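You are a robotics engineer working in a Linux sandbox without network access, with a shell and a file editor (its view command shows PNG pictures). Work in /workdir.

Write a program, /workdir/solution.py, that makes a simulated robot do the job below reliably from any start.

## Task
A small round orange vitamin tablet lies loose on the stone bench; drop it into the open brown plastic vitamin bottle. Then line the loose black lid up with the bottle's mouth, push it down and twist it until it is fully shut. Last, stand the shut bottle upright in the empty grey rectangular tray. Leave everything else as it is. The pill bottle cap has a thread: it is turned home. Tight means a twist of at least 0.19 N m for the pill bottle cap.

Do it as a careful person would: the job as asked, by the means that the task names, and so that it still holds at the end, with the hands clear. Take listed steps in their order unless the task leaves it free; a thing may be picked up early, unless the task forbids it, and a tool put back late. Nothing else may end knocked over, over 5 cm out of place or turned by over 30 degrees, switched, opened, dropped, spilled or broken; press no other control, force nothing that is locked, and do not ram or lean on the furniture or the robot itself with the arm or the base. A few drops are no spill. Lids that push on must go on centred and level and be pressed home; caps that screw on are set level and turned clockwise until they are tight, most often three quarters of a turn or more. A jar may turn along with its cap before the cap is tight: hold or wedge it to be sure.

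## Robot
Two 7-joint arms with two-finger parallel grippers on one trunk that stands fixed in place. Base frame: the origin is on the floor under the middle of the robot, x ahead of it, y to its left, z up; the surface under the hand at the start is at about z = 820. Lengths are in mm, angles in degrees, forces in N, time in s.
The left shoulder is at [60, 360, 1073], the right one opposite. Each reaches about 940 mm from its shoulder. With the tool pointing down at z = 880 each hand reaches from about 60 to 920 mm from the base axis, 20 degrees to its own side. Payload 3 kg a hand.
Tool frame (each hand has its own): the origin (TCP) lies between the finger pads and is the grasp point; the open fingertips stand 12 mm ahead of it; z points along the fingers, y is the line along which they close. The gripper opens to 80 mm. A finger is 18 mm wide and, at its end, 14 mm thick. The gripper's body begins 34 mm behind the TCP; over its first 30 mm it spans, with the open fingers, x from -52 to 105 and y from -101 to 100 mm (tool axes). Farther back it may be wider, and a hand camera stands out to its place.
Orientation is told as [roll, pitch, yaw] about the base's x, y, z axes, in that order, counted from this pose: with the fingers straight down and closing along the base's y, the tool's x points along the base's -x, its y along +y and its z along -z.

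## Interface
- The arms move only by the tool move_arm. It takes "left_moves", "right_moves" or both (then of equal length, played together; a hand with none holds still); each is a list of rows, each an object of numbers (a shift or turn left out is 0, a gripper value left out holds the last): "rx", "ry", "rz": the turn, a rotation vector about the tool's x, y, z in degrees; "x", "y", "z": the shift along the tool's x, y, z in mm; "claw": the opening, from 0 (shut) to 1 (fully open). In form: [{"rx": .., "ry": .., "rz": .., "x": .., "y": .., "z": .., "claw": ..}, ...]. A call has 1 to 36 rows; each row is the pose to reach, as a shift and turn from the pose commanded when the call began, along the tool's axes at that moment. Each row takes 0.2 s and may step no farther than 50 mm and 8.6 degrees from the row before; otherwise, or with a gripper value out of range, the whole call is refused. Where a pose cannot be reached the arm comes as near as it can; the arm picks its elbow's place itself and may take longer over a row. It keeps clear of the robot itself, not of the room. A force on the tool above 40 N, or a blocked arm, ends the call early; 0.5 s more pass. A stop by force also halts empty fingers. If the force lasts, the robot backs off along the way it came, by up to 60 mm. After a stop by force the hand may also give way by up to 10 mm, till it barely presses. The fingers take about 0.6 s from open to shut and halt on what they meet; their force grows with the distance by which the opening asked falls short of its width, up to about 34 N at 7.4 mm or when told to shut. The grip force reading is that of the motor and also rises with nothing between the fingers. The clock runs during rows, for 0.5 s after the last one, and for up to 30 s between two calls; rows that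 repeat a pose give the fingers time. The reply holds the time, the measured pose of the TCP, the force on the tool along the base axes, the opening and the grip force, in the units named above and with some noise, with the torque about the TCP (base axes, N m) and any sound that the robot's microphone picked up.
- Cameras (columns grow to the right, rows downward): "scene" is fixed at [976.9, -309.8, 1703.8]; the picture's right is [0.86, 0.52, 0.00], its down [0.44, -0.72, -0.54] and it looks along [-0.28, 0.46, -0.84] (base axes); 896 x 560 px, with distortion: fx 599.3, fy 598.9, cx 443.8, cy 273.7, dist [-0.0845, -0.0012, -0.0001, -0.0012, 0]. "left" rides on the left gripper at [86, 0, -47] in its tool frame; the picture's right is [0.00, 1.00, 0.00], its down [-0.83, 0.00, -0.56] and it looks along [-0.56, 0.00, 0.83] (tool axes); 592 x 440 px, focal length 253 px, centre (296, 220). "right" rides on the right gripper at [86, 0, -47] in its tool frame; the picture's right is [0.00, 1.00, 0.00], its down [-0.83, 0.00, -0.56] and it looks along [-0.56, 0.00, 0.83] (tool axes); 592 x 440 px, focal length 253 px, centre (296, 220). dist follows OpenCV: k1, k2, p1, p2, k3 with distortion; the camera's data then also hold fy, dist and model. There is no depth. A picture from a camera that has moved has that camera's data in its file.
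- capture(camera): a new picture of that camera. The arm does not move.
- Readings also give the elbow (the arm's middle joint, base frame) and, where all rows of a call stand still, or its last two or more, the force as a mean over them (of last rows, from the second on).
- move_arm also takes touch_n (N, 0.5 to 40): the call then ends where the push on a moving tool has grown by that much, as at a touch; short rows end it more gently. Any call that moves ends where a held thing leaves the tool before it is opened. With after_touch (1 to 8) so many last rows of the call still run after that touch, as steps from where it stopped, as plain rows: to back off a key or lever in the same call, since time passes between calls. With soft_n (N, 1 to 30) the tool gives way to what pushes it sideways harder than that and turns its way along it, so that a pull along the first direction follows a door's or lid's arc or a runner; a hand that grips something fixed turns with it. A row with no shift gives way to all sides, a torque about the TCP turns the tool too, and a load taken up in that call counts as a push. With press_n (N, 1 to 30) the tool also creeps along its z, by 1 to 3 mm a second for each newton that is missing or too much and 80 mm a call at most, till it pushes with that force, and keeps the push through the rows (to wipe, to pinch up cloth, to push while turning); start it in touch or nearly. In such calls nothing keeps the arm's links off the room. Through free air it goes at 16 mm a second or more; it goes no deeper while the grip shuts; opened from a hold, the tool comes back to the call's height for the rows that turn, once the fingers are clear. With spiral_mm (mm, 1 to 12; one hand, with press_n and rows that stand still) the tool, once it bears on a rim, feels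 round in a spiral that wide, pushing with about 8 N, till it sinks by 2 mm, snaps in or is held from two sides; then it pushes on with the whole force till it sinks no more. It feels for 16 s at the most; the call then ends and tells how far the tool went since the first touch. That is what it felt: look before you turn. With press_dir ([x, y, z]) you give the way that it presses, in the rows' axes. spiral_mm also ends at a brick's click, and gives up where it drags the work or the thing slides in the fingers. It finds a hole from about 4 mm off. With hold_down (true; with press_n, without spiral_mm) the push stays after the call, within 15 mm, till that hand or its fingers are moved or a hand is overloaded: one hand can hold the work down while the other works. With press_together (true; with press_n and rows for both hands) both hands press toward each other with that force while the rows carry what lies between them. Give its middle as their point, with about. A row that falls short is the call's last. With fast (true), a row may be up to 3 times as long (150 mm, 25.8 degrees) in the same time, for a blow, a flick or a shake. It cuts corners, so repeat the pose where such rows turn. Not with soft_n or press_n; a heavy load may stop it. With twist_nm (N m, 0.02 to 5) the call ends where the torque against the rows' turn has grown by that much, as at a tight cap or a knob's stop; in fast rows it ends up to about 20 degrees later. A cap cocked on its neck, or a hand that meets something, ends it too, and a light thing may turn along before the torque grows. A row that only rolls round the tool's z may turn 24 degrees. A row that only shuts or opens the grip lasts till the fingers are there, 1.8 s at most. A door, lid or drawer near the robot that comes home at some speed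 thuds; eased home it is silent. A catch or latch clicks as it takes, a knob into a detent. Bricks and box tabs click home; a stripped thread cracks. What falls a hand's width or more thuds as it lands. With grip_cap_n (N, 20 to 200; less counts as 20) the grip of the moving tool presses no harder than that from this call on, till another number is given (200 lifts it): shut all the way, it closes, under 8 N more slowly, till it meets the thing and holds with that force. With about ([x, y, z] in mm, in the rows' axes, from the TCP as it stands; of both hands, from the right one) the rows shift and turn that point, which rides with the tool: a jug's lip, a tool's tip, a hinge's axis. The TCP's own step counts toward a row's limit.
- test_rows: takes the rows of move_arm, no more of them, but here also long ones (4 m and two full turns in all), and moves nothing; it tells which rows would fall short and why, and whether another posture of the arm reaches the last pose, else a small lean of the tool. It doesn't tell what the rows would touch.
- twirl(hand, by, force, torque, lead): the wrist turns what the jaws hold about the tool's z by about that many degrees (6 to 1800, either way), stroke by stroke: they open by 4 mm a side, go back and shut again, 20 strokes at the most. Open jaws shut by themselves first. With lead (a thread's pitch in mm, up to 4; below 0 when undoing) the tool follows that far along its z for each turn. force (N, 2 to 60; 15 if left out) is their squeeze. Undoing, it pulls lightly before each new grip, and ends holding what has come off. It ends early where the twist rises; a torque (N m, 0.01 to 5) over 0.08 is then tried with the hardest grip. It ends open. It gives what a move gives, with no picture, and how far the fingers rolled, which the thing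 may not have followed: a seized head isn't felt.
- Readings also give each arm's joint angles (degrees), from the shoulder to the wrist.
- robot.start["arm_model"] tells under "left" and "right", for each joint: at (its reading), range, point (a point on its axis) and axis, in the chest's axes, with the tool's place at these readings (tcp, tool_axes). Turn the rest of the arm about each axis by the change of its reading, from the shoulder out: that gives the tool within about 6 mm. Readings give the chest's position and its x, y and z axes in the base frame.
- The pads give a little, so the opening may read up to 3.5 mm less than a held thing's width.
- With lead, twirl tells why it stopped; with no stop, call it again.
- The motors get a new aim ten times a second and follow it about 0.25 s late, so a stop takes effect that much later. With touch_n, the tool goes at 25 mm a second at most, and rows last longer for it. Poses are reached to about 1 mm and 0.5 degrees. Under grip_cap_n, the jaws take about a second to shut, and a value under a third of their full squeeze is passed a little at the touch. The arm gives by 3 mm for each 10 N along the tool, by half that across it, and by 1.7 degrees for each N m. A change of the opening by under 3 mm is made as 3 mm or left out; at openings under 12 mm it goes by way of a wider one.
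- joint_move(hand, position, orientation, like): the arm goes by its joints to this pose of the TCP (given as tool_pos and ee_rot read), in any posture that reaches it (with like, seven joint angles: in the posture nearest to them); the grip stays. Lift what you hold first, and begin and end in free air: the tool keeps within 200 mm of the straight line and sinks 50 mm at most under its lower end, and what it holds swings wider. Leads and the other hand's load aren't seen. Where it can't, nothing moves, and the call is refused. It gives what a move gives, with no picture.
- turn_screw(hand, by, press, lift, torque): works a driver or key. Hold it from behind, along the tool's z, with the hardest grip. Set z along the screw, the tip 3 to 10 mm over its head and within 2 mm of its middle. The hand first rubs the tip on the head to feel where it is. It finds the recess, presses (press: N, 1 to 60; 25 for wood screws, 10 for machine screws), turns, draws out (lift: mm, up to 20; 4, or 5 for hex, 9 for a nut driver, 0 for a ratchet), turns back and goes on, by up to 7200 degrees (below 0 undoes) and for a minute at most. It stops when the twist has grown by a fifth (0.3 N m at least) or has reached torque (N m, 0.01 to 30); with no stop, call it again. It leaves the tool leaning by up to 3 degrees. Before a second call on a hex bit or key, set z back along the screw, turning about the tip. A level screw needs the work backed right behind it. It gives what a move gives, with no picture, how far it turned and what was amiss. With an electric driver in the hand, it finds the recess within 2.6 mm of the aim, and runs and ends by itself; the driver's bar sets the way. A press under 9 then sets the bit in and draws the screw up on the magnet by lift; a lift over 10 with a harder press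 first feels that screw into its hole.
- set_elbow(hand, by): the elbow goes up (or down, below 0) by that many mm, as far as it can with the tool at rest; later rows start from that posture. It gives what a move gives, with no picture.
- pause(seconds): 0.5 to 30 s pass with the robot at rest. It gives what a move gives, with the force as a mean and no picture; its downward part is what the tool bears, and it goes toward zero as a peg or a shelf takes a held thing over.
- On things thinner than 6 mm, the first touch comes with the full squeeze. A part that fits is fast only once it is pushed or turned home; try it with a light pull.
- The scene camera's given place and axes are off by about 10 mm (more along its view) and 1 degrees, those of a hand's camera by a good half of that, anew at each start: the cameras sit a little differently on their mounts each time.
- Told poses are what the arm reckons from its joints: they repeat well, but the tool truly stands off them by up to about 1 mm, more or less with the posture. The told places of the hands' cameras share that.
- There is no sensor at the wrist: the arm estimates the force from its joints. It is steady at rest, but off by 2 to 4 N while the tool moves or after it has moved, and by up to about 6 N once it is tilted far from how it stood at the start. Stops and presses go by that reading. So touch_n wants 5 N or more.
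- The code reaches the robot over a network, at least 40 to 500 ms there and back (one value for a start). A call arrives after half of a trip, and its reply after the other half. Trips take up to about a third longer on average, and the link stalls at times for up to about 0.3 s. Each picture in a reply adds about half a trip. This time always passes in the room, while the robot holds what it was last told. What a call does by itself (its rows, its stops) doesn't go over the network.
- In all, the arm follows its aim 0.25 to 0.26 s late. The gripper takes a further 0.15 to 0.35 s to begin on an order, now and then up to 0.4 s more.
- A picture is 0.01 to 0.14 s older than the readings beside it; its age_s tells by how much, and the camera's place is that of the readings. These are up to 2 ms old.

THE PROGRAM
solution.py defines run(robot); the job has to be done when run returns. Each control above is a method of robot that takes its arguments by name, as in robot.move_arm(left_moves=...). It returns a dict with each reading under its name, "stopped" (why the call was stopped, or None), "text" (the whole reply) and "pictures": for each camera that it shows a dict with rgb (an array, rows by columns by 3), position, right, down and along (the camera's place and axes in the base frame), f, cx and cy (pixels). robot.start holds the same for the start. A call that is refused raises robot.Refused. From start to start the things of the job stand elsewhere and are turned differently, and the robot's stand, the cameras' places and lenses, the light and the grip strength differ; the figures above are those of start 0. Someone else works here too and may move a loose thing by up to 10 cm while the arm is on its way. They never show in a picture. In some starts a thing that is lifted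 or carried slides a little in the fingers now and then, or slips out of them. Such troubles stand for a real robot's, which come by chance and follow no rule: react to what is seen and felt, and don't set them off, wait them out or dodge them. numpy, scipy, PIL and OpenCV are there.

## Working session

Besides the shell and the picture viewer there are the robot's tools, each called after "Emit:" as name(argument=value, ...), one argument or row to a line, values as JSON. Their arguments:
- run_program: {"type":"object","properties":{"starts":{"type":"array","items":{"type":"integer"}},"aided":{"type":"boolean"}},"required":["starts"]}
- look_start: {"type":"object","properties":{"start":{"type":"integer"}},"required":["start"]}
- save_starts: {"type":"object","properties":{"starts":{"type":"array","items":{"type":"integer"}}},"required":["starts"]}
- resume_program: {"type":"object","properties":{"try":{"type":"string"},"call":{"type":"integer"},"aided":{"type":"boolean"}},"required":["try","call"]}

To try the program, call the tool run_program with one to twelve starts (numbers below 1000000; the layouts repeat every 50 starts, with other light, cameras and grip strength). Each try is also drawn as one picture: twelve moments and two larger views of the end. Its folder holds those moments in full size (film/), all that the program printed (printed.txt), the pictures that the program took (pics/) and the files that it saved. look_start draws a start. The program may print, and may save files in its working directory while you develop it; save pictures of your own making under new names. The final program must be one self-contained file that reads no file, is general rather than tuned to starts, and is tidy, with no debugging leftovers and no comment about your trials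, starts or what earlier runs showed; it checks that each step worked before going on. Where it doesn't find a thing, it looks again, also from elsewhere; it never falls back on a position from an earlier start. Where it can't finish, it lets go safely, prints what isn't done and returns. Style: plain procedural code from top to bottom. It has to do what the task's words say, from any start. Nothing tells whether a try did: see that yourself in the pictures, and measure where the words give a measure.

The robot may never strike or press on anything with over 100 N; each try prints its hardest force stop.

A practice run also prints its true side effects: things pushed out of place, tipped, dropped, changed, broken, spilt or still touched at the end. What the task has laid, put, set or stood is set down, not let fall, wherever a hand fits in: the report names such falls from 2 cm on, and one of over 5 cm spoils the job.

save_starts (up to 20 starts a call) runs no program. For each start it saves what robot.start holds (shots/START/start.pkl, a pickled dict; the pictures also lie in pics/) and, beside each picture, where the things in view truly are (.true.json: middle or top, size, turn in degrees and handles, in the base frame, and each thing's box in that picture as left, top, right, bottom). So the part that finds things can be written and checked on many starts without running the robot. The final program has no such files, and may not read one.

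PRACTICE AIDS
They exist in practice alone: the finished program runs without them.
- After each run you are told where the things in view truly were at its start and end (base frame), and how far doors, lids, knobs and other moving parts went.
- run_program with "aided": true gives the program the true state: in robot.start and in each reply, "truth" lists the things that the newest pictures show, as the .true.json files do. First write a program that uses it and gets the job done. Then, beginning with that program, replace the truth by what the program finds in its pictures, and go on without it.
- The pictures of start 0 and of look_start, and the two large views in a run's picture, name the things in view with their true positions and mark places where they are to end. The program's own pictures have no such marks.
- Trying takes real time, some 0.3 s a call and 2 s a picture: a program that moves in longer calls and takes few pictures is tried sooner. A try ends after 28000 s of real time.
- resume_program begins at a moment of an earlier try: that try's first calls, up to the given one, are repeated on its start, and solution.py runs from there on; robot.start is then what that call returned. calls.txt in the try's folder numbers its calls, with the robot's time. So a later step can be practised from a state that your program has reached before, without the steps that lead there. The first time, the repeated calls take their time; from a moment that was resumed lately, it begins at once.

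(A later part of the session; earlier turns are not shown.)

```bash
cd /workdir && ls && wc -l src/*.py && cat src/head.py src/job.py
```

```text
build.sh
crop.py
e1.py
e2.py
e3.py
e4.py
e5.py
e6.py
ed.py
kin.py
lib0.py
lib1.py
mkres.py
mont.py
mounts.pkl
ov.py
ov2.py
pics
runs
sh2.sh
shots
show.sh
slips.sh
solution.py
src
src_bak1
src_bak2
start0
t1.py
t10.py
t11.py
t12.py
t13.py
t14.py
t2.py
t3.py
t4.py
t5.py
t6.py
t7.py
t8.py
t9.py
tab.py
turned.py
v
vis.py
   58 src/cal.py
   31 src/debug.py
   34 src/fit.py
   93 src/head.py
  617 src/job.py
  210 src/motion.py
  375 src/vision.py
 1418 total
"""Drop the tablet into the bottle, screw the cap on tight and stand the bottle in the tray.

Lengths are in mm and angles in degrees, in the robot's base frame.
"""
import itertools

import cv2
import numpy as np
from scipy.ndimage import gaussian_filter1d, map_coordinates
from scipy.optimize import least_squares
from scipy.spatial.transform import Rotation

BENCH = 820.0
UP = np.array([0.0, 0.0, 1.0])
DOWN = np.diag([-1.0, 1.0, -1.0])
SHOULDER = {"left": np.array([60.0, 360.0, 1073.0]), "right": np.array([60.0, -360.0, 1073.0])}
SIDE = {"left": 1, "right": -1}

# The part of the bench that is mapped from above.
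MAP_CORNER = np.array([460.0, -700.0])
MAP_SIZE = np.array([560, 1460])

# Round things are stacks of convex parts, each a list of (height, radius).
BOTTLE_BODY = [(0, 20), (4, 21.9), (54.5, 21.9), (64, 18), (66, 18)]
SHAPES = {
    "tablet": [[(0, 8.3), (1, 9.05), (4.7, 9.05), (5.7, 8.3)]],
    "cap": [[(0, 18.6), (14.7, 18.6), (15.7, 18)]],
    "bottle": [BOTTLE_BODY, [(66, 15.65), (80, 15.65)]],
}
CAPPED_BOTTLE = [BOTTLE_BODY, [(66, 18), (68, 18.6), (82.7, 18.6), (83.7, 18)]]
MOUTH = BENCH + 80
TRAY_HALF = np.array([108.5, 63.5])
TRAY_RIM = BENCH + 35
TRAY_FLOOR = BENCH + 4

# Camera poses of the left hand, mirrored for the right: x, y, z, yaw, pitch.
SURVEY = [(600, 430, 1100, 20, -10), (700, 330, 1030, 80, 0), (690, 260, 1160, 0, 0), (700, 230, 1030, -80, 0),
          (640, 100, 1100, -20, -15)]
SECOND_SURVEY = [(680, 520, 1080, 30, 0), (760, 330, 1060, 0, -10), (580, 260, 1060, 0, -15), (700, 60, 1060, -40, 0)]
THIRD_SURVEY = [(640, 560, 1040, 60, 0), (780, 440, 1020, -20, 0), (620, 300, 1020, -60, 0), (740, 170, 1020, 20, 0),
                (600, 40, 1020, -70, 0)]

CRUISE = BENCH + 180    # an empty hand passes over everything at this height
EASY_POSTURE = [0, -24, 0, 136, 0, 68, 0]
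JAWS = {"tablet": 38, "cap": 54, "bottle": 64}
GENTLE = 20             # N, the grip for carrying
HEADINGS = (-90, -75, -105)
STROKE = 36             # how far the cap is turned in one hold while it is tightened
TIGHT = 0.55            # N m as read; the wrists' own friction adds up to 0.25 to the cap's twist
FIRM = 0.3              # N m through whole strokes: a weak grip slips round the shut cap
TIPPING = 85            # how far the hand swings to right a fallen thing; the rest it settles itself
TIPPING_PITCHES = {"cap": (34,), "bottle": (4, 14, 24)}

robot = None
readings = {}   # the robot's newest readings
wound = {}      # each hand's yaw, counted through whole turns
mount = {}      # each hand camera's mount error: shift and turn in its own axes
room = {}       # the bench's front edge and the free space over it
known = {}      # where the loose things of the job were last seen
held = {}       # for each hand that holds something: what, and where it was taken from
lost = {}       # where the hand was when a thing slipped out of it
tried = []      # the hands and yaws tried since the last grip that took
done = set()    # the steps that are finished


class Setback(Exception):
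    """A step did not work; the hands let go and the bench is looked over again."""


def unit(angle):
    return np.array([np.cos(np.radians(angle)), np.sin(np.radians(angle))])


def bearing(vector):
    return np.degrees(np.arctan2(vector[1], vector[0]))


def distance(a, b):
    return np.hypot(a[0] - b[0], a[1] - b[1])


def at_height(point, z):
    return np.array([point[0], point[1], z], float)


def ramp(value, low, high):
    return np.clip((value - low) / (high - low), 0, 1)


def peak(before, at, after):
    """Where a parabola through three samples peaks, counted from the middle one."""
    return 0.5 * (before - after) / np.minimum(before - 2 * at + after, -1e-9)


# ---------------------------------------------------------------- looking round

def sweep(hand, poses):
    """Pictures of the hand's half of the bench; the poses are given for the left hand."""
    park(other(hand))
    views = []
    for x, y, z, yaw, pitch in poses:
        travel(hand, np.array([x, y * SIDE[hand], z]), yaw * SIDE[hand], pitch, 80)
        views.append(look(hand))
    return views


def first_survey():
    """Calibrates both hand cameras, finds the things and maps what else stands on the bench."""
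    views = []
    for hand in ("right", "left"):
        mount[hand] = np.zeros(6)
        own = sweep(hand, SURVEY)
        if not calibrate(hand, own):
            own += sweep(hand, SECOND_SURVEY)
            if not calibrate(hand, own):
                raise Setback(f"the {hand} camera could not be calibrated")
        views += own
    heights, room["front"] = height_map(views)
    find_all(views)
    cells = MAP_CORNER + 4 * np.indices(heights.shape).transpose(1, 2, 0)
    for name, place in known.items():
        heights[outside_tray(cells, place) < 45 if name == "tray"
                else distance(cells.transpose(2, 0, 1), place) < radius_of(name) + 32] = 0
    room["free"] = 4 * np.array([cv2.distanceTransform((heights <= max(level, 20)).astype(np.uint8), cv2.DIST_L2, 3)
                                 for level in range(0, 140, 10)]).clip(0, 100)


def needed():
    return ["tray", "bottle"] + ["cap"] * ("cap on" not in done) + ["tablet"] * ("tablet in" not in done)


def find_all(views):
    """Finds the things anew, and looks from other places for any that is missing."""
    known.clear()
    for poses in (None, SECOND_SURVEY, THIRD_SURVEY):
        if poses:
            views = sweep("left", poses) + sweep("right", poses)
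        for name in needed():
            place = known[name] if name in known else find(name, views)
            if place is not None:
                known[name] = place
        if len(known) == len(needed()):
            break
    if "tablet in" in done and "cap on" not in done:
        spilt = find("tablet", views)
        if spilt is not None:
            known["tablet"] = spilt
            done.discard("tablet in")


def where(name):
    if name not in known:
        raise Setback(f"the {name} was not found")
    return known[name]


def look_at(hand, name):
    """Takes a new look at a thing and tells how far it is from where it was thought to be."""
    before = where(name)
    place = find(name, [look(hand)], before, 140)
    if place is None:
        raise Setback(f"the {name} is not where it was")
    known[name] = place
    if len(place) != len(before):
        return np.inf
    if name == "tray" or not is_lying(place):
        return distance(place, before)
    if name == "cap":
        place[2] = before[2] + (place[2] - before[2] + 90) % 180 - 90
    return distance(place, before) + 25 * distance(unit(place[2]), unit(before[2]))


# ---------------------------------------------------------------- picking up and setting down

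def handle_of(name, place):
    """The part that a thing is held by: the shut, standing bottle by its cap, so that it cannot sag far."""
    return "cap" if "cap on" in done and not is_lying(place) else name


def grip_point(name, place, yaw, pitch):
    """Where the tool's middle goes to hold a thing."""
    foot, axis = foot_and_axis(name, place)
    if name == "bottle":
        return foot + (52 if is_lying(place) else 78 if handle_of(name, place) == "cap" else 58) * axis
    reach = 12 if is_lying(place) else (1 if name == "tablet" else 6) + 9 * np.sin(np.radians(pitch))
    return foot + reach * axis - 12 * rotation(yaw, pitch)[:, 2]


def home_in(hand, name, yaw, pitch):
    """Brings the open hand over a thing with two looks on the way; False if the thing has been moved."""
    park(other(hand))
    tried.append((hand, yaw))
    pitch = next((lean for lean in range(0, pitch, 4)
                  if reaches(hand, grip_point(name, known[name], yaw, lean), yaw, lean)), pitch)
    along = rotation(yaw, pitch)[:, 2]
    top = max(np.vstack(placed(name, known[name]))[:, 2].max() - grip_point(name, known[name], yaw, pitch)[2], 0)
    for above, tolerance in ((90, 12), (36, 5)):
        travel(hand, grip_point(name, known[name], yaw, pitch) - (above + top) * along, yaw, pitch, JAWS[name])
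        if look_at(hand, name) > tolerance:
            return False
    return True


def close_on(hand, name, yaw, pitch):
    """Feels its way down to the thing under the open hand, grips it and notes how it sits in the hand."""
    aim, along = grip_point(name, known[name], yaw, pitch), rotation(yaw, pitch)[:, 2]
    if abs(pitch - attitude(hand)[1]) > 2:
        move(hand, aim - 36 * along, yaw, pitch)
    if name == "tablet":
        move(hand, aim - 9 * along, yaw, pitch, step=12, touch_n=12)
        move(hand, aim + 4 * along, yaw, pitch, step=2, touch_n=6)
        if tool(hand)[0][2] > aim[2] + 2.5:
            raise Setback("the fingers met something before they reached the tablet")
        move(hand, at_height(aim, tool(hand)[0][2] + 0.8), yaw, pitch)
    elif move(hand, aim, yaw, pitch, step=8, touch_n=10):
        raise Setback(f"the fingers met something before they reached the {name}")
    grasp(hand, handle_of(name, known[name]), GENTLE)
    tried.clear()
    (point, axes), (foot, axis) = tool(hand), foot_and_axis(name, known[name])
    held[hand] = {"name": name, "gap": gap_of(hand), "from": known.pop(name)[:2], "axis": axis @ axes * [1, 0, 1],
                  "offset": np.append((foot - point) @ axes * [1, 0, 1], 0)}


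def pick(hand, name, yaw, pitch):
    """Grips a thing where it is; False if it has been moved."""
    if home_in(hand, name, yaw, pitch):
        close_on(hand, name, yaw, pitch)
    return hand in held


def held_pose(hand, offset, axes=None):
    """The held thing's foot and axis, from its shift in the tool's axes and its swing between the pads."""
    axes = tool(hand)[1] if axes is None else axes
    swung = axes @ Rotation.from_euler("y", offset[3], degrees=True).as_matrix()
    return tool(hand)[0] + swung @ offset[:3], swung @ held[hand]["axis"]


def held_solid(hand, offset, margin=0):
    shape = [[(height + margin * np.sign(height - 3), radius + margin) for height, radius in part]
             for part in shape_of(held[hand]["name"])]
    return solid(shape, *held_pose(hand, offset))


def underside(hand, axes=None):
    """The point below the held thing's middle, at the height of its lowest part; or as it would be with these axes."""
    points = np.vstack(solid(shape_of(held[hand]["name"]), *held_pose(hand, held[hand]["offset"], axes)))
    return at_height((points.min(0) + points.max(0)) / 2, points[:, 2].min())


def check_hold(hand):
    """Measures anew how the held thing sits, as it may have slid; tells its tilt."""
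    view, offset = look(hand), held[hand]["offset"]
    mask_fingers(view, 0.5)
    level, share = fit_solid([view], lambda xy: held_solid(hand, [*xy, *offset[2:]]), offset[:2], (3,))
    free, free_share = fit_solid([view], lambda numbers: held_solid(hand, numbers), offset, (10, 6, 3))
    DEBUG.append(("hold", offset.round(1), level.round(2), round(share, 2), free.round(1), round(free_share, 2)))
    if free_share > max(share - 0.05, 0.7) and np.abs(free - offset)[:3].max() < 15:
        held[hand]["offset"] = free
    elif share > 0.7:
        held[hand]["offset"] = np.array([*level, *offset[2:]])
    return np.degrees(np.arccos(min(held_pose(hand, held[hand]["offset"])[1][2], 1)))


def carry(hand, place, z, step=25, **options):
    """Moves the held thing's underside to a height and a place; with no place, straight up or down."""
    under = underside(hand)
    return move(hand, tool(hand)[0] + at_height(under if place is None else place, z) - under, step=step, **options)


def carry_low(hand, place):
    """Takes a thing that has just been gripped to a place, no higher over the bench than it has to go."""
    lift = carry_height(held[hand]["name"], held[hand]["from"], place)[0]
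    carry(hand, None, BENCH + lift, step=10)
    carry(hand, place, BENCH + lift)


def set_down(hand, place):
    """Lowers the held thing till it rests at a place, lets go and draws the hand away."""
    name, floor = held[hand]["name"], floor_at(place)
    if underside(hand)[2] > floor + 12:
        carry(hand, place, floor + 8, step=6, touch_n=7)
    touched = carry(hand, place, floor - 8, step=2, touch_n=6)
    under, axis = underside(hand), held_pose(hand, held[hand]["offset"])[1]
    if not touched or under[2] > floor + 22:
        carry(hand, None, under[2] + 10)
        raise Setback(f"the {name} did not come to rest at the height of the bench")
    del held[hand]
    known[name] = under[:2] if abs(axis[2]) > 0.7 else np.append(under[:2], bearing(axis))
    let_go(hand, name)
    withdraw(hand)


def withdraw(hand):
    """Opens an empty hand, draws it back along its fingers and brings it upright in free air."""
    if gap_of(hand) < 50 and tool(hand)[0][2] < MOUTH + 30:
        set_jaws(hand, gap_of(hand) + 25)
    if tool(hand)[0][2] < CRUISE - 30:
        back_off(hand, 70 if abs(attitude(hand)[1]) > 45 else 45)
        move(hand, drawn_in(hand, tool(hand)[0] + 60 * UP, *attitude(hand)))
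    yaw, pitch = attitude(hand)
    if abs(pitch) > 45:
        move(hand, at_height(tool(hand)[0], CRUISE + 10), yaw - 25 * SIDE[hand] * (pitch < 0), 0)


def shift(name, place):
    """Moves a standing thing to another place on the bench."""
    grip = choose_grip(name, [grip_point(name, point, 0, 0) for point in (known[name], place)], JAWS[name])
    if grip is None:
        raise Setback(f"the {name} is out of reach")
    hand, yaw, pitch = grip
    if pick(hand, name, yaw, pitch):
        carry_low(hand, place)
        set_down(hand, place)


# ---------------------------------------------------------------- righting what has fallen

def pose_cost(hand, name, point, yaw, pitch):
    """How poor a pose is for gripping or letting go, with the way into it."""
    if not reaches(hand, point, yaw, pitch):
        return 1e5
    return sum(hand_crowding(point - back * rotation(yaw, pitch)[:, 2], yaw, pitch, JAWS[name], [name])
               for back in (0, 40)) + 0.3 * abs(yaw - azimuth(hand, point))


def best_tipping_grip(name, place):
    """Cost, hand, yaw and pitch of a grip on a fallen thing, and how far it can be tipped up in that grip."""
    grips = []
    for hand, pitch in itertools.product(SIDE, TIPPING_PITCHES[name] + (0,)):
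        for yaw in place[2] % 180 + np.arange(-360, 181, 180) if is_lying(place) else range(-90, 91, 15):
            tips = pitch > 0 and (not is_lying(place) or unit(yaw) @ unit(place[2]) < 0)
            cost = pose_cost(hand, name, grip_point(name, place, yaw, pitch), yaw, pitch)
< truncated lines 388-415 >
...n False
    away = np.sign(right - left) * axes[:, 1]
    tips = hand_points(0)[:16] @ rotation(*attitude(hand)).T
    top = at_height(place, floor_at(place) + 2 * radius_of("bottle") - tips[:, 2].min())
    top -= 11 * away + 10 * at_height(unit(place[2]), 0)
    move(hand, top + 12 * UP, gap=2, step=10)
    if not move(hand, top - 5 * UP, step=2, touch_n=6):
        raise Setback("the fingertips met no bottle")
    move(hand, tool(hand)[0] - 1.5 * UP)
    move(hand, tool(hand)[0] + 44 * away, step=4)
    move(hand, tool(hand)[0] + 15 * UP, step=4)
    return True


def tip_up(name):
    """Gives a fallen thing a quarter turn toward upright; where it lies awkwardly, only turns it round."""
    cost, hand, yaw, pitch, tipping = best_tipping_grip(name, known[name])
    if cost > 1e4:
        raise Setback(f"the {name} has fallen where it is out of reach")
    upturned = not is_lying(known[name])
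    if not home_in(hand, name, yaw, pitch) or name == "bottle" and roll_clear(hand, yaw, pitch):
        return
    close_on(hand, name, yaw, pitch)
    if upturned:
        held[hand]["offset"][:3] += height_of(name) * held[hand]["axis"]
        held[hand]["axis"] *= -1
    cost, spot, point, new_yaw = best_tipped_pose(hand, pitch - tipping)
    if cost > 1e4:
        raise Setback(f"there is no room to turn the {name} over")
    corners = [[*tool(hand)[0][:2], yaw, pitch], [*point[:2], new_yaw, 0], [*point[:2], new_yaw, pitch - tipping]]
    way = np.vstack([np.linspace(corners[0], corners[1], 10), np.linspace(corners[1], corners[2], 5)])
    swing = np.linalg.norm(np.vstack(held_solid(hand, held[hand]["offset"])) - tool(hand)[0], axis=1).max()
    z = min(BENCH + swing + np.array((12, 35, 65, 100)), key=lambda z: z + sum(
        hand_crowding(at_height(pose, z), *pose[2:], JAWS[name], []) for pose in way))
    for pose in corners:
        move(hand, at_height(pose, z), *pose[2:], step=20)
    set_down(hand, np.array(spot, float))


# ---------------------------------------------------------------- a place to work

def holder_pose(place, heading):
    """The right hand holds the bottle's body from the side that the heading points to."""
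    return at_height(place, BENCH + 49), heading, -75


def turner_pose(place, heading, turned):
    """The left hand holds the cap from the far side and swings round the bottle's axis."""
    return at_height(place, BENCH + 85), heading + 16 - turned, 60


def twisting_cost(place, heading):
    loose = ["bottle", "cap", "tablet"]
    poses = [holder_pose(place, heading)] + [turner_pose(place, heading, turned) for turned in (0, STROKE)]
    return abs(heading + 90) + sum(hand_crowding(point - back * rotation(yaw, pitch)[:, 2], yaw, pitch, 60, loose)
                                   for point, yaw, pitch in poses for back in (0, 35))


def spot_cost(place):
    """How poor a place is for the bottle while the steps that are left are done on it."""
    cost = min(twisting_cost(place, heading) for heading in HEADINGS)
    cost += 10 * max(room["front"] + 60 - place[0], 0) + 10 * max(place[0] - 750, place[1] - 30, -200 - place[1], 0)
    cost += 1e3 * (outside_tray(place, where("tray")) < 50)
    if "cap on" not in done:
        cost += 1e3 * (not reaches("left", at_height(place, MOUTH + 65), 0, 0))
        cost += sum(10 * max(95 - distance(place, known[name]), 0) for name in ("cap", "tablet") if name in known)
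    return cost


def bottle_is_ready():
    """Whether the bottle stands where both hands can work on it; if not, it is brought there."""
    place = where("bottle")
    if is_lying(place):
        tip_up("bottle")
        return False
    if spot_cost(place) < 120:
        return True
    spots = [np.array(spot, float) for spot in itertools.product(range(620, 751, 15), range(-200, 31, 15))]
    spot = min(spots, key=lambda spot: spot_cost(spot) + carry_height("bottle", place, spot)[1]
               + 0.1 * distance(spot, place) + max(room["front"] + 110 - spot[0], 0))
    if spot_cost(place) < spot_cost(spot) + 60:
        return True
    shift("bottle", spot)
    return False


# ---------------------------------------------------------------- the four steps

def over_mouth(hand, height, yaw, most_pitch):
    """Takes the held thing over the bottle, follows the bottle if that has been moved and tells the thing's tilt."""
    for _ in range(4):
        goal = at_height(known["bottle"], MOUTH + height)
        pitch = least_pitch(hand, [goal], yaw, most_pitch, 10)
        if is_lying(known["bottle"]) or pitch is None:
            break
        move(hand, goal, yaw, pitch, step=25)
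        tilt = check_hold(hand)
        if look_at(hand, "bottle") < 4:
            return tilt
    raise Setback("the bottle is no longer where this hand can work on it")


def drop_tablet():
    if "tablet" not in known and "tablet" in lost and distance(lost["tablet"], where("bottle")) < 30:
        print("The tablet slipped over the bottle's mouth and is nowhere on the bench: taking it to be inside.")
        done.add("tablet in")
        return
    if not bottle_is_ready():
        return
    grip = choose_grip("tablet", [grip_point("tablet", where("tablet"), 0, 0)], JAWS["tablet"])
    if grip is None:
        raise Setback("the tablet is out of reach")
    hand, yaw, pitch = grip
    if not pick(hand, "tablet", yaw, pitch):
        return
    carry(hand, None, MOUTH + 15, step=20)
    over_mouth(hand, 45, azimuth(hand, known["bottle"]), 40)
    yaw, pitch = attitude(hand)
    carry(hand, known["bottle"], MOUTH + 4 + 9 * np.sin(np.radians(pitch)), step=10, touch_n=8)
    if colour_share([look(hand)], "brown", placed("bottle", known["bottle"])[1:]) < 0.3:
        raise Setback("the tablet is not over the bottle's mouth")
    del held[hand]
    set_jaws(hand, 30)
    done.add("tablet in")
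    back_off(hand, 30)
    travel(hand, drawn_in(hand, at_height(known["bottle"] + 60 * unit(yaw), CRUISE), yaw, pitch), yaw, pitch, 80)
    if find("tablet", [look(hand)]) is not None:
        done.remove("tablet in")
        raise Setback("the tablet fell beside the bottle")


def seat_cap(yaw):
    """Lines the held cap up with the mouth and lowers it; if it lands on the rim, feels round for the neck."""
    for _ in range(5):
        if over_mouth("left", 65, yaw, 0) > 4:
            raise Setback("the cap has slid and sits askew in the fingers")
        level = at_height(known["bottle"], MOUTH) + tool("left")[0] - underside("left")
        settle("left", level + 2.5 * UP, yaw, 0)
        move("left", level - 16 * UP, yaw, 0, step=2, touch_n=7)
        DEBUG.append(("seat", (tool("left")[0] - level).round(1)))
        if tool("left")[0][2] > level[2] - 6.5:
            play("left", [{}] * 3, press_n=8, spiral_mm=3)
            DEBUG.append(("seat", "spiral", (tool("left")[0] - level).round(1)))
        if level[2] - 8 < tool("left")[0][2] < level[2] - 2.5:
            carry("left", None, MOUTH - 16, step=2, touch_n=7)
            DEBUG.append(("seat", "deeper", (tool("left")[0] - level).round(1)))
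        if tool("left")[0][2] < level[2] - 14:
            raise Setback("the cap met no bottle")
        if tool("left")[0][2] < level[2] - 6.5:
            return
        unload("left")
    raise Setback("the cap does not go over the bottle's neck")


def unload(hand):
    """Takes the push off a hand that has been pressing down."""
    play(hand, [{"z": -4.0}, {"z": -8.0}, {"z": -12.0}])


def screw_on(yaw):
    """Presses the seated cap down and turns it clockwise till the bottle turns along."""
    set_jaws("left", 0)
    rows = [{}] * 3 + [{"rz": 8.0 * count} for count in range(1, 34)]
    stopped = play("left", rows, press_n=20, about=[*map(float, held["left"]["offset"][:2]), 0.0])
    wound["left"] = yaw - (130 if stopped else 264)
    del held["left"]
    done.add("cap on")
    unload("left")
    let_go("left", "bottle")
    back_off("left", 50)
    look_at("left", "bottle")


def put_cap_on():
    if is_lying(where("cap")):
        tip_up("cap")
        return
    if not bottle_is_ready():
        return
    grip = choose_grip("cap", [grip_point("cap", known["cap"], 0, 0)], JAWS["cap"], ["left"], 0)
    if grip is None:
        spots = [known["bottle"] + 120 * unit(angle) for angle in range(60, 121, 15)]
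        shift("cap", min(spots, key=lambda spot: carry_height("cap", spot, spot)[1]))
        return
    if not home_in("left", "cap", *grip[1:]):
        return
    if is_upturned(look("left"), known["cap"]):
        tip_up("cap")
        return
    close_on("left", "cap", *grip[1:])
    carry("left", None, MOUTH + 15, step=20)
    yaw = azimuth("left", known["bottle"]) + 104
    seat_cap(yaw)
    screw_on(yaw)


def twist():
    """Half the difference of the two wrists' torques about the bottle's axis."""
    return (readings["left_ft_torque"][2] - readings["right_ft_torque"][2]) / 2


def twist_home(place, heading):
    """Turns the cap on the held bottle stroke by stroke; tells whether it got tight."""
    firm_strokes = 0
    for _ in range(12):
        grasp("left", "cap", 200)
        slack, twists = twist(), []
        for turned in range(3, STROKE + 1, 3):
            move("left", *turner_pose(place, heading, turned))
            twists.append(twist() - slack)
            DEBUG.append(("twist", turned, round(twist() - slack, 2)))
            tight = sum(twists[-3:]) > 3 * TIGHT
            if tight:
                break
        set_jaws("left", JAWS["bottle"])
        firm_strokes += np.median(twists) > FIRM
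        if tight or firm_strokes == 3:
            return True
        move("left", *turner_pose(place, heading, 0))
    return False


def tighten_cap():
    if not bottle_is_ready():
        return
    heading = min(HEADINGS, key=lambda heading: twisting_cost(known["bottle"], heading))
    park("right")
    travel("left", at_height(known["bottle"], MOUTH + 65), heading + 16, 0, JAWS["bottle"])
    if look_at("left", "bottle") > 8:
        return
    seen_by_left = known["bottle"]
    waiting = at_height(seen_by_left - 130 * unit(heading), CRUISE)
    travel("left", waiting, heading + 16)
    point, yaw, pitch = holder_pose(known["bottle"], heading)
    along = rotation(yaw, pitch)[:, 2]
    travel("right", at_height(point - 90 * along, CRUISE), yaw + 25, -15, 80)
    move("right", point - 90 * along + 60 * UP, yaw, pitch)
    move("right", point - 70 * along, yaw, pitch, step=15)
    if look_at("right", "bottle") > 5:
        withdraw("right")
        return
    if move("right", holder_pose(known["bottle"], heading)[0], yaw, pitch, step=8, touch_n=12):
        raise Setback("the right hand met something on its way to the bottle")
    grasp("right", "bottle", 200)
    point, yaw, pitch = turner_pose(seen_by_left, heading, 0)
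    move("left", point - 70 * rotation(yaw, pitch)[:, 2], yaw, pitch)
    if move("left", point, yaw, pitch, step=8, touch_n=12):
        raise Setback("the left hand met something on its way to the cap")
    tight = twist_home(seen_by_left, heading)
    withdraw("left")
    travel("left", waiting, heading + 16)
    let_go("right", "bottle")
    withdraw("right")
    if not tight:
        raise Setback("the cap turns without getting tight")
    done.add("cap tight")


def spot_in_tray():
    """The middle of the tray, or a place nearer to the robot in it if the middle is far."""
    tray = where("tray")
    spots = [tray[:2] + along * unit(tray[2]) for along in (0, -30, 30, -55, 55)]
    return min(spots, key=lambda spot: max(distance(spot, SHOULDER["left"]), 760) + max(room["front"] + 40 - spot[0], 0))


def look_into_tray(hand):
    park(other(hand))
    yaw = azimuth(hand, where("tray"))
    travel(hand, drawn_in(hand, at_height(known["tray"][:2] - 70 * unit(yaw), CRUISE + 40), yaw, 0), yaw, 0, 80)
    look_at(hand, "tray")


def stand_in_tray():
    if is_lying(where("bottle")):
        tip_up("bottle")
        return
    look_into_tray("left")
    points = [grip_point("bottle", place, 0, 0) for place in (known["bottle"], spot_in_tray())]
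    grip = choose_grip("bottle", points, JAWS["bottle"])
    if grip is None:
        if bottle_is_ready():
            raise Setback("the tray is out of reach")
        return
    hand, yaw, pitch = grip
    if not pick(hand, "bottle", yaw, pitch):
        return
    way = np.linspace(held[hand]["from"], spot_in_tray(), 100)
    way = way[outside_tray(way, known["tray"]) > 45]
    if len(way) > 10:
        carry_low(hand, way[-1])
        if carry(hand, None, BENCH + 7, step=4, touch_n=6):
            print("The bottle has slid in the fingers: taking a new hold.")
            set_down(hand, way[-1])
            return
    carry(hand, None, TRAY_RIM + 24, step=15)
    carry(hand, spot_in_tray(), TRAY_RIM + 24)
    if look_at(hand, "tray") > 25:
        raise Setback("the tray is no longer under the bottle")
    set_down(hand, spot_in_tray())
    look_into_tray(hand)
    look_at(hand, "bottle")
    if not is_lying(known["bottle"]) and outside_tray(known["bottle"], known["tray"]) < -20:
        done.add("in tray")


def free_hands():
    """Puts back whatever a hand still holds and takes both hands clear of the bench."""
    for hand in ("left", "right"):
        try:
            if hand in held and gap_of(hand) > held[hand]["gap"] - 8:
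                place, under = held[hand]["from"], underside(hand)
                z = max(under[2], BENCH + carry_height(held[hand]["name"], under, place)[0] + 10)
                carry(hand, None, z, step=15)
                carry(hand, place, z)
                set_down(hand, place)
        except (Setback, robot.Refused) as trouble:
            print("While putting it back:", trouble)
        held.pop(hand, None)
        try:
            withdraw(hand)
            park(hand)
        except (Setback, robot.Refused) as trouble:
            print("While drawing back:", trouble)


def run(given_robot):
    global robot
    robot = given_robot
    for state in (readings, room, known, held, lost, tried, done):
        state.clear()
    readings.update(robot.start)
    wound.update(left=0.0, right=0.0)
    steps = {"tablet in": drop_tablet, "cap on": put_cap_on, "cap tight": tighten_cap, "in tray": stand_in_tray}
    setbacks, unsure = 0, False
    for _ in range(80):
        try:
            if "free" not in room:
                first_survey()
            elif unsure:
                find_all(sweep("left", SURVEY) + sweep("right", SURVEY))
            unsure = False
            next(step for name, step in steps.items() if name not in done)()
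        except (Setback, robot.Refused) as trouble:
            print("Setback:", trouble)
            free_hands()
            setbacks, unsure = setbacks + 1, True
        if len(done) == len(steps) or setbacks == 14:
            break
    free_hands()
    missing = [name for name in steps if name not in done]
    print("Not done: " + ", ".join(missing) if missing else "The shut bottle stands in the tray with the tablet in it.")
```

```bash
cd /workdir && sed -n 228,275p src/job.py; cat src/motion.py; cat src/debug.py build.sh mkres.py
```

```text
        return 1e5
    return sum(hand_crowding(point - back * rotation(yaw, pitch)[:, 2], yaw, pitch, JAWS[name], [name])
               for back in (0, 40)) + 0.3 * abs(yaw - azimuth(hand, point))


def best_tipping_grip(name, place):
    """Cost, hand, yaw and pitch of a grip on a fallen thing, and how far it can be tipped up in that grip."""
    grips = []
    for hand, pitch in itertools.product(SIDE, TIPPING_PITCHES[name] + (0,)):
        for yaw in place[2] % 180 + np.arange(-360, 181, 180) if is_lying(place) else range(-90, 91, 15):
            tips = pitch > 0 and (not is_lying(place) or unit(yaw) @ unit(place[2]) < 0)
            cost = pose_cost(hand, name, grip_point(name, place, yaw, pitch), yaw, pitch)
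            grips.append((cost + retry_cost(hand, yaw) + 400 * (not tips), hand, yaw, pitch, TIPPING * tips))
    return min(grips)


def best_tipped_pose(hand, pitch):
    """Cost, place, tool's point and yaw for setting the held thing down at that pitch, ready for the next grip."""
    name, poses = held[hand]["name"], []
    for spot in itertools.product(range(int(room["front"]) + 60, 761, 35), range(-210, 211, 35)):
        cost = 0.3 * distance(spot, held[hand]["from"]) + 5 * carry_height(name, spot, spot)[1]
        cost += 1e3 * (outside_tray(np.array(spot), where("tray")) < 40)
        for yaw in azimuth(hand, np.array(spot)) + SIDE[hand] * np.array((-100, 0, 70, 85, 100)):
            point = tool(hand)[0] + at_height(spot, BENCH) - underside(hand, rotation(yaw, pitch))
            axis = held_pose(hand, held[hand]["offset"], rotation(yaw, pitch))[1]
            total = cost + pose_cost(hand, name, point, yaw, pitch)
            if total < 1e4 and abs(axis[2]) < 0.7:
                total += best_tipping_grip(name, np.array([*spot, bearing(axis)]))[0]
            poses.append((total, spot, tuple(point), yaw))
    return min(poses)


def roll_clear(hand, yaw, pitch):
    """If the lying bottle leaves no room for a finger, rolls it off under the fingertips; tells whether it did."""
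    place, axes = known["bottle"], rotation(yaw, pitch)
    fingers = hand_points(JAWS["bottle"])[:16]
    left, right = (crowding(grip_point("bottle", place, yaw, pitch) + fingers[side * fingers[:, 1] > 0] @ axes.T,
                            ["bottle"], 8) for side in (1, -1))
    if abs(left - right) < 30:
        return False
    away = np.sign(right - left) * axes[:, 1]
    tips = hand_points(0)[:16] @ rotation(*attitude(hand)).T
    top = at_height(place, floor_at(place) + 2 * radius_of("bottle") - tips[:, 2].min())
    top -= 11 * away + 10 * at_height(unit(place[2]), 0)
    move(hand, top + 12 * UP, gap=2, step=10)
    if not move(hand, top - 5 * UP, step=2, touch_n=6):
        raise Setback("the fingertips met no bottle")
    move(hand, tool(hand)[0] - 1.5 * UP)

# ---------------------------------------------------------------- moving

def rotation(yaw, pitch):
    """The tool's axes: turned by yaw, the fingers leaning by pitch from straight down toward the yaw's direction."""
    return Rotation.from_euler("ZY", [yaw, -pitch], degrees=True).as_matrix() @ DOWN


def tool(hand):
    axes = Rotation.from_euler("xyz", readings[hand + "_ee_rot"], degrees=True).as_matrix() @ DOWN
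    return np.array(readings[hand + "_tool_pos"], float), axes


def attitude(hand):
    axes = tool(hand)[1]
    yaw = wound[hand] + (bearing(axes[:, 1]) - 90 - wound[hand] + 180) % 360 - 180
    return yaw, np.degrees(np.arctan2(axes[:2, 2] @ unit(yaw), -axes[2, 2]))


def gap_of(hand):
    return readings[hand + "_width"]


def play(hand, rows, **options):
    readings.update(robot.move_arm(**{hand + "_moves": rows}, **options))
    return readings["stopped"]


def move(hand, point=None, yaw=None, pitch=None, gap=None, step=40, **options):
    """Goes in a straight line. With touch_n it tells whether it touched; any other stop is a setback."""
    point = tool(hand)[0] if point is None else np.array(point, float)
    goal = np.array([now if wanted is None else wanted for wanted, now in zip((yaw, pitch), attitude(hand))])
    share = 0
    while share < 1:
        (start, axes), angles = tool(hand), np.array(attitude(hand))
        count = int(max(np.linalg.norm(point - start) / step, np.abs(goal - angles).sum() / 8)) + 1
        rows = []
        for share in np.arange(1, min(count, 35) + 1) / count:
            turn = Rotation.from_matrix(axes.T @ rotation(*(angles + share * (goal - angles)))).as_rotvec(degrees=True)
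            rows.append(dict(zip(("x", "y", "z", "rx", "ry", "rz"), [*map(float, (point - start) @ axes * share),
                                                                     *map(float, turn)])))
            if gap is not None:
                rows[-1]["claw"] = gap / 80
        stopped = play(hand, rows + rows[-1:], **options)
        moved = 1 - np.linalg.norm(point - tool(hand)[0]) / max(np.linalg.norm(point - start), 1e-6)
        wound[hand] = angles[0] + (np.clip(moved, 0, share) if stopped else share) * (goal[0] - angles[0])
        if hand in held and (gap_of(hand) < held[hand]["gap"] - 8 or "left the tool" in str(stopped)):
            name = held.pop(hand)["name"]
            lost[name] = tool(hand)[0]
            raise Setback(f"the {name} slipped out of the fingers")
        if stopped and "touch_n" in options:
            return True
        if stopped:
            raise Setback(f"the {hand} hand was stopped: {stopped}")
    if np.linalg.norm(point - tool(hand)[0]) > 12 or np.abs(goal - attitude(hand)).max() > 10:
        raise Setback(f"the {hand} hand fell short of where it was sent")
    return False


def settle(hand, point, yaw, pitch):
    """Goes to a pose and takes out what error is left."""
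    for _ in range(3):
        move(hand, point, yaw, pitch, step=12)
        if distance(tool(hand)[0], point) < 0.35:
            break


def travel(hand, point, yaw, pitch=0, gap=None):
    """Takes an empty hand to a pose by way of free air."""
    start = tool(hand)[0]
    if distance(start, point) > 30 or abs(yaw - attitude(hand)[0]) > 20:
        if start[2] < CRUISE - 5:
            move(hand, drawn_in(hand, at_height(start, CRUISE), *attitude(hand)))
        move(hand, drawn_in(hand, at_height(point, max(point[2], CRUISE)), yaw, pitch), yaw, pitch, gap)
    if np.linalg.norm(tool(hand)[0] - point) > 3 or abs(yaw - attitude(hand)[0]) > 2:
        move(hand, point, yaw, pitch, gap)


def back_off(hand, by):
    point, axes = tool(hand)
    move(hand, point - by * axes[:, 2], step=20)


def park(hand):
    """Takes an empty hand out of the way, and brings its elbow back if that has wandered round."""
    point = [480.0, 380.0 * SIDE[hand], 1120.0]
    travel(hand, np.array(point), 0, 0, 80)
    if abs(readings[hand + "_joint angles"][0]) > 60:
        readings.update(robot.joint_move(hand=hand, position=point, orientation=[0, 0, 0], like=EASY_POSTURE))


def other(hand):
    return "left" if hand == "right" else "right"


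def set_jaws(hand, gap, force=200):
    play(hand, [{"claw": float(gap) / 80}] * 2, grip_cap_n=force)


def grasp(hand, name, force):
    set_jaws(hand, 0, force)
    if not -4.5 < gap_of(hand) - 2 * radius_of(name) < 2.5:
        raise Setback(f"the fingers shut to {gap_of(hand):.0f} mm, not on the {name}")


def let_go(hand, name):
    """Opens the fingers. The bottle can cling to a pad; a small dip beside it strips it off."""
    if name == "bottle":
        set_jaws(hand, gap_of(hand) + 10)
        move(hand, tool(hand)[0] - 5 * UP, step=2.5)
    set_jaws(hand, JAWS[name])


def look(hand):
    view = make_view(robot.capture(camera=hand)["pictures"][hand], hand, tool(hand), gap_of(hand))
    if hand in held:
        mask_out(view, np.vstack(held_solid(hand, held[hand]["offset"], 1.5)))
    return view


# ---------------------------------------------------------------- choosing poses

def azimuth(hand, point):
    return bearing(point[:2] - SHOULDER[hand][:2])


def stretch(hand, point, yaw, pitch):
    """How far the wrist's middle is from the shoulder in that pose."""
    along = rotation(yaw, pitch)[:, 2]
    arm = point - 207 * along - SHOULDER[hand]
    return np.hypot(arm @ along, np.linalg.norm(np.cross(arm, along)) - 88)


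def reaches(hand, point, yaw, pitch, slack=0):
    """Whether the wrist is in easy reach and its joints well within their ranges; leaning back, only from outside."""
    return stretch(hand, point, yaw, pitch) < 700 + slack and (
        (55 if pitch < -20 else -200) < SIDE[hand] * (yaw - azimuth(hand, point)) < 110 + slack)


def least_pitch(hand, points, yaw, most_pitch, slack=0):
    """The least lean with which the hand reaches all these points, or None."""
    return next((pitch for pitch in range(0, most_pitch + 1, 4)
                 if all(reaches(hand, point, yaw, pitch, slack) for point in points)), None)


def drawn_in(hand, point, yaw, pitch):
    """The point, or if that is too far the nearest one toward the shoulder."""
    return point - at_height(unit(azimuth(hand, point)), 0) * max(stretch(hand, point, yaw, pitch) - 705, 0) * 1.1


def hand_points(gap):
    """Points on the outside of the fingers, the gripper's body, the camera and the wrist, in the tool's axes."""
    fingers = [(x, side * (gap / 2 + y), z) for x in (-9, 9) for side in (-1, 1)
               for y, z in ((0, 12), (14, 12), (18, -10), (35, -30))]
    body = [(side * x, y, z) for side in (-1, 1) for x, z in ((20, -34), (27, -75)) for y in np.linspace(-101, 101, 13)]
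    fittings = [(x, y, z) for y in (-16, 16) for x, z in ((-53, -42), (-53, -78), (-35, -42), (95, -47),
                                                          (109, -65), (72, -61), (50, -80))]
    wrist = [(*50 * unit(angle), z) for angle in range(0, 360, 45) for z in (-110, -160, -210)]
    return np.array(fingers + body + fittings + wrist)


def crowding(points, apart_from, margin):
    """A cost that grows as points come within a margin of things, or within 8 mm above them."""
    heights = points[:, 2] - BENCH
    cells = (points[:, :2] - MAP_CORNER) / 4
    level = np.maximum(heights - 8, 0) // 10
    gaps = map_coordinates(room["free"], [level, cells[:, 0], cells[:, 1]], order=0, mode="nearest")
    cost = 0.2 * (np.maximum(margin - gaps, 0) ** 2).sum()
    for name, place in known.items():
        if name in apart_from:
            continue
        if name == "tray":
            beside, top = np.abs(outside_tray(points, place)) - 2, TRAY_RIM - BENCH
        elif is_lying(place):
            beside, top = distance(points.T, place) - height_of(name) / 2 - 10, 2 * radius_of(name)
        else:
            beside, top = distance(points.T, place) - radius_of(name), height_of(name)
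        cost += (np.maximum(margin - np.maximum(beside, (heights - top) * margin / 8), 0) ** 2).sum()
    return cost


def hand_crowding(point, yaw, pitch, gap, apart_from):
    points = point + hand_points(gap) @ rotation(yaw, pitch).T
    return crowding(points, apart_from, 20) + 1e4 * (points[16:, 2].min() < BENCH + 2)


def retry_cost(hand, yaw):
    """Keeps a grip that did not work from being tried over and over in the same way."""
    return 120 * sum(hand == tried_hand and abs(yaw - tried_yaw) < 25 for tried_hand, tried_yaw in tried)


def choose_grip(name, points, gap, hands=("left", "right"), most_pitch=40):
    """The hand, yaw and pitch that serve best at all these points: in reach, leaning little, clear of things."""
    choices = []
    for hand, swing in itertools.product(hands, range(-100, 101, 10)):
        yaw = np.mean([azimuth(hand, point) for point in points]) + swing
        pitch = least_pitch(hand, points, yaw, most_pitch)
        if pitch is not None:
            cost = sum(hand_crowding(point, yaw, pitch, gap, [name]) for point in points)
            cost += 4 * pitch + 0.2 * abs(swing) + 0.3 * distance(points[0], SHOULDER[hand])
            choices.append((cost + retry_cost(hand, yaw), hand, yaw, pitch))
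    return min(choices)[1:] if choices else None


def carry_height(name, start, end):
    """The lowest lift that takes a thing over what lies between two places, and a cost for that way."""
    way = np.linspace(start[:2], end[:2], int(distance(start, end) / 10) + 2)
    return min((crowding(np.c_[way, np.full(len(way), BENCH + lift)], [name], radius_of(name) + 8) + lift, lift)
               for lift in (15, 25, 48, 95))[::-1]


import pickle, builtins, traceback, time as _time
OUT=[]; VIEWS=[]
class _D(list):
    def append(self,x):
        if x[0] in('hold','seat','twist'): OUT.append('        '+' '.join(map(str,x)))
        elif x[0]!='tray' and x[2]>.35: OUT.append('            '+' '.join(map(str,x)))
DEBUG=_D()
np.set_printoptions(precision=1,suppress=True)
def print(*a):
    OUT.append('>>> '+' '.join(map(str,a))); builtins.print(round(readings.get('time',0)),*a)
_play,_make,_run,_find=play,make_view,run,find
NCALL=[0]
def play(hand,rows,**o):
    s=_play(hand,rows,**o); r=readings; NCALL[0]+=1
    fs=[f.name for f in traceback.extract_stack()[:-1] if f.name not in('run','move','<module>')][-3:]
    ex=[l for l in r['text'].split('\n') if not l.startswith(('left_','right_','time','chest','left joints','right joints','left joint','right joint'))]
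    OUT.append(f"{NCALL[0]:3d} {r['time']:6.1f} {'/'.join(fs)} {hand[0]} {r[hand+'_tool_pos']} {np.round(attitude(hand))} F{r[hand+'_wrist_force']} w{r[hand+'_width']} g{r[hand+'_gripper_force']} q{np.round(r[hand+'_joint angles']).astype(int)} {ex or ''}")
    if ex and any(w in ' '.join(ex) for w in('thud','crack','left the')): builtins.print(round(r['time']),ex)
    return s
def make_view(picture,hand,pose,gap):
    NCALL[0]+=1; OUT.append(f'{NCALL[0]:3d} view {len(VIEWS)} {hand}')
    VIEWS.append(dict(pic=picture,hand=hand,pose=pose,gap=gap,done=set(done),known=dict(known),held=pickle.loads(pickle.dumps(held)),tag=[f.name for f in traceback.extract_stack()[:-1]][-4:]))
    return _make(picture,hand,pose,gap)
def find(name,views,*a):
    p=_find(name,views,*a); OUT.append(f'        find {name} in {len(views)} -> {p}'); return p
def run(r):
    try: _run(r)
    except Exception: builtins.print(traceback.format_exc()); OUT.append(traceback.format_exc())
    finally:
        open('out.txt','w').write('\n'.join(OUT)+'\n'); pickle.dump(dict(views=VIEWS,mount=mount,room=room),open('log.pkl','wb'))
cd /workdir
if [ "$1" = final ]; then cat src/head.py src/vision.py src/motion.py src/job.py | grep -v 'DEBUG.append' > solution.py
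else cat src/head.py src/vision.py src/motion.py src/job.py src/debug.py $2 > solution.py; fi
python3 -m pyflakes solution.py 2>/dev/null; python3 -c "import solution"
"""usage: mkres.py run 'done,list' [extra.py]: dev build that takes mount and room from an earlier try and starts with a new survey"""
import sys,pickle,zlib,base64,os
L=pickle.load(open(f'runs/{sys.argv[1]}/log.pkl','rb'))
blob=base64.b64encode(zlib.compress(pickle.dumps(dict(mount=L['mount'],room=L['room'],known=L['views'][10]['known'])))).decode()
open('/tmp/res.py','w').write(f'''
import zlib,base64
S=pickle.loads(zlib.decompress(base64.b64decode("{blob}")))
def prepare(): pass
def first_survey():
    mount.update(S['mount']); room.update(S['room']); done.update({[d for d in sys.argv[2].split(',') if d]}); known.update(S['known'])
    prepare()
    free_hands()
    find_all(sweep("left", SURVEY) + sweep("right", SURVEY))
'''+(open(sys.argv[3]).read() if len(sys.argv)>3 else ''))
os.system('sh build.sh dev /tmp/res.py')
```

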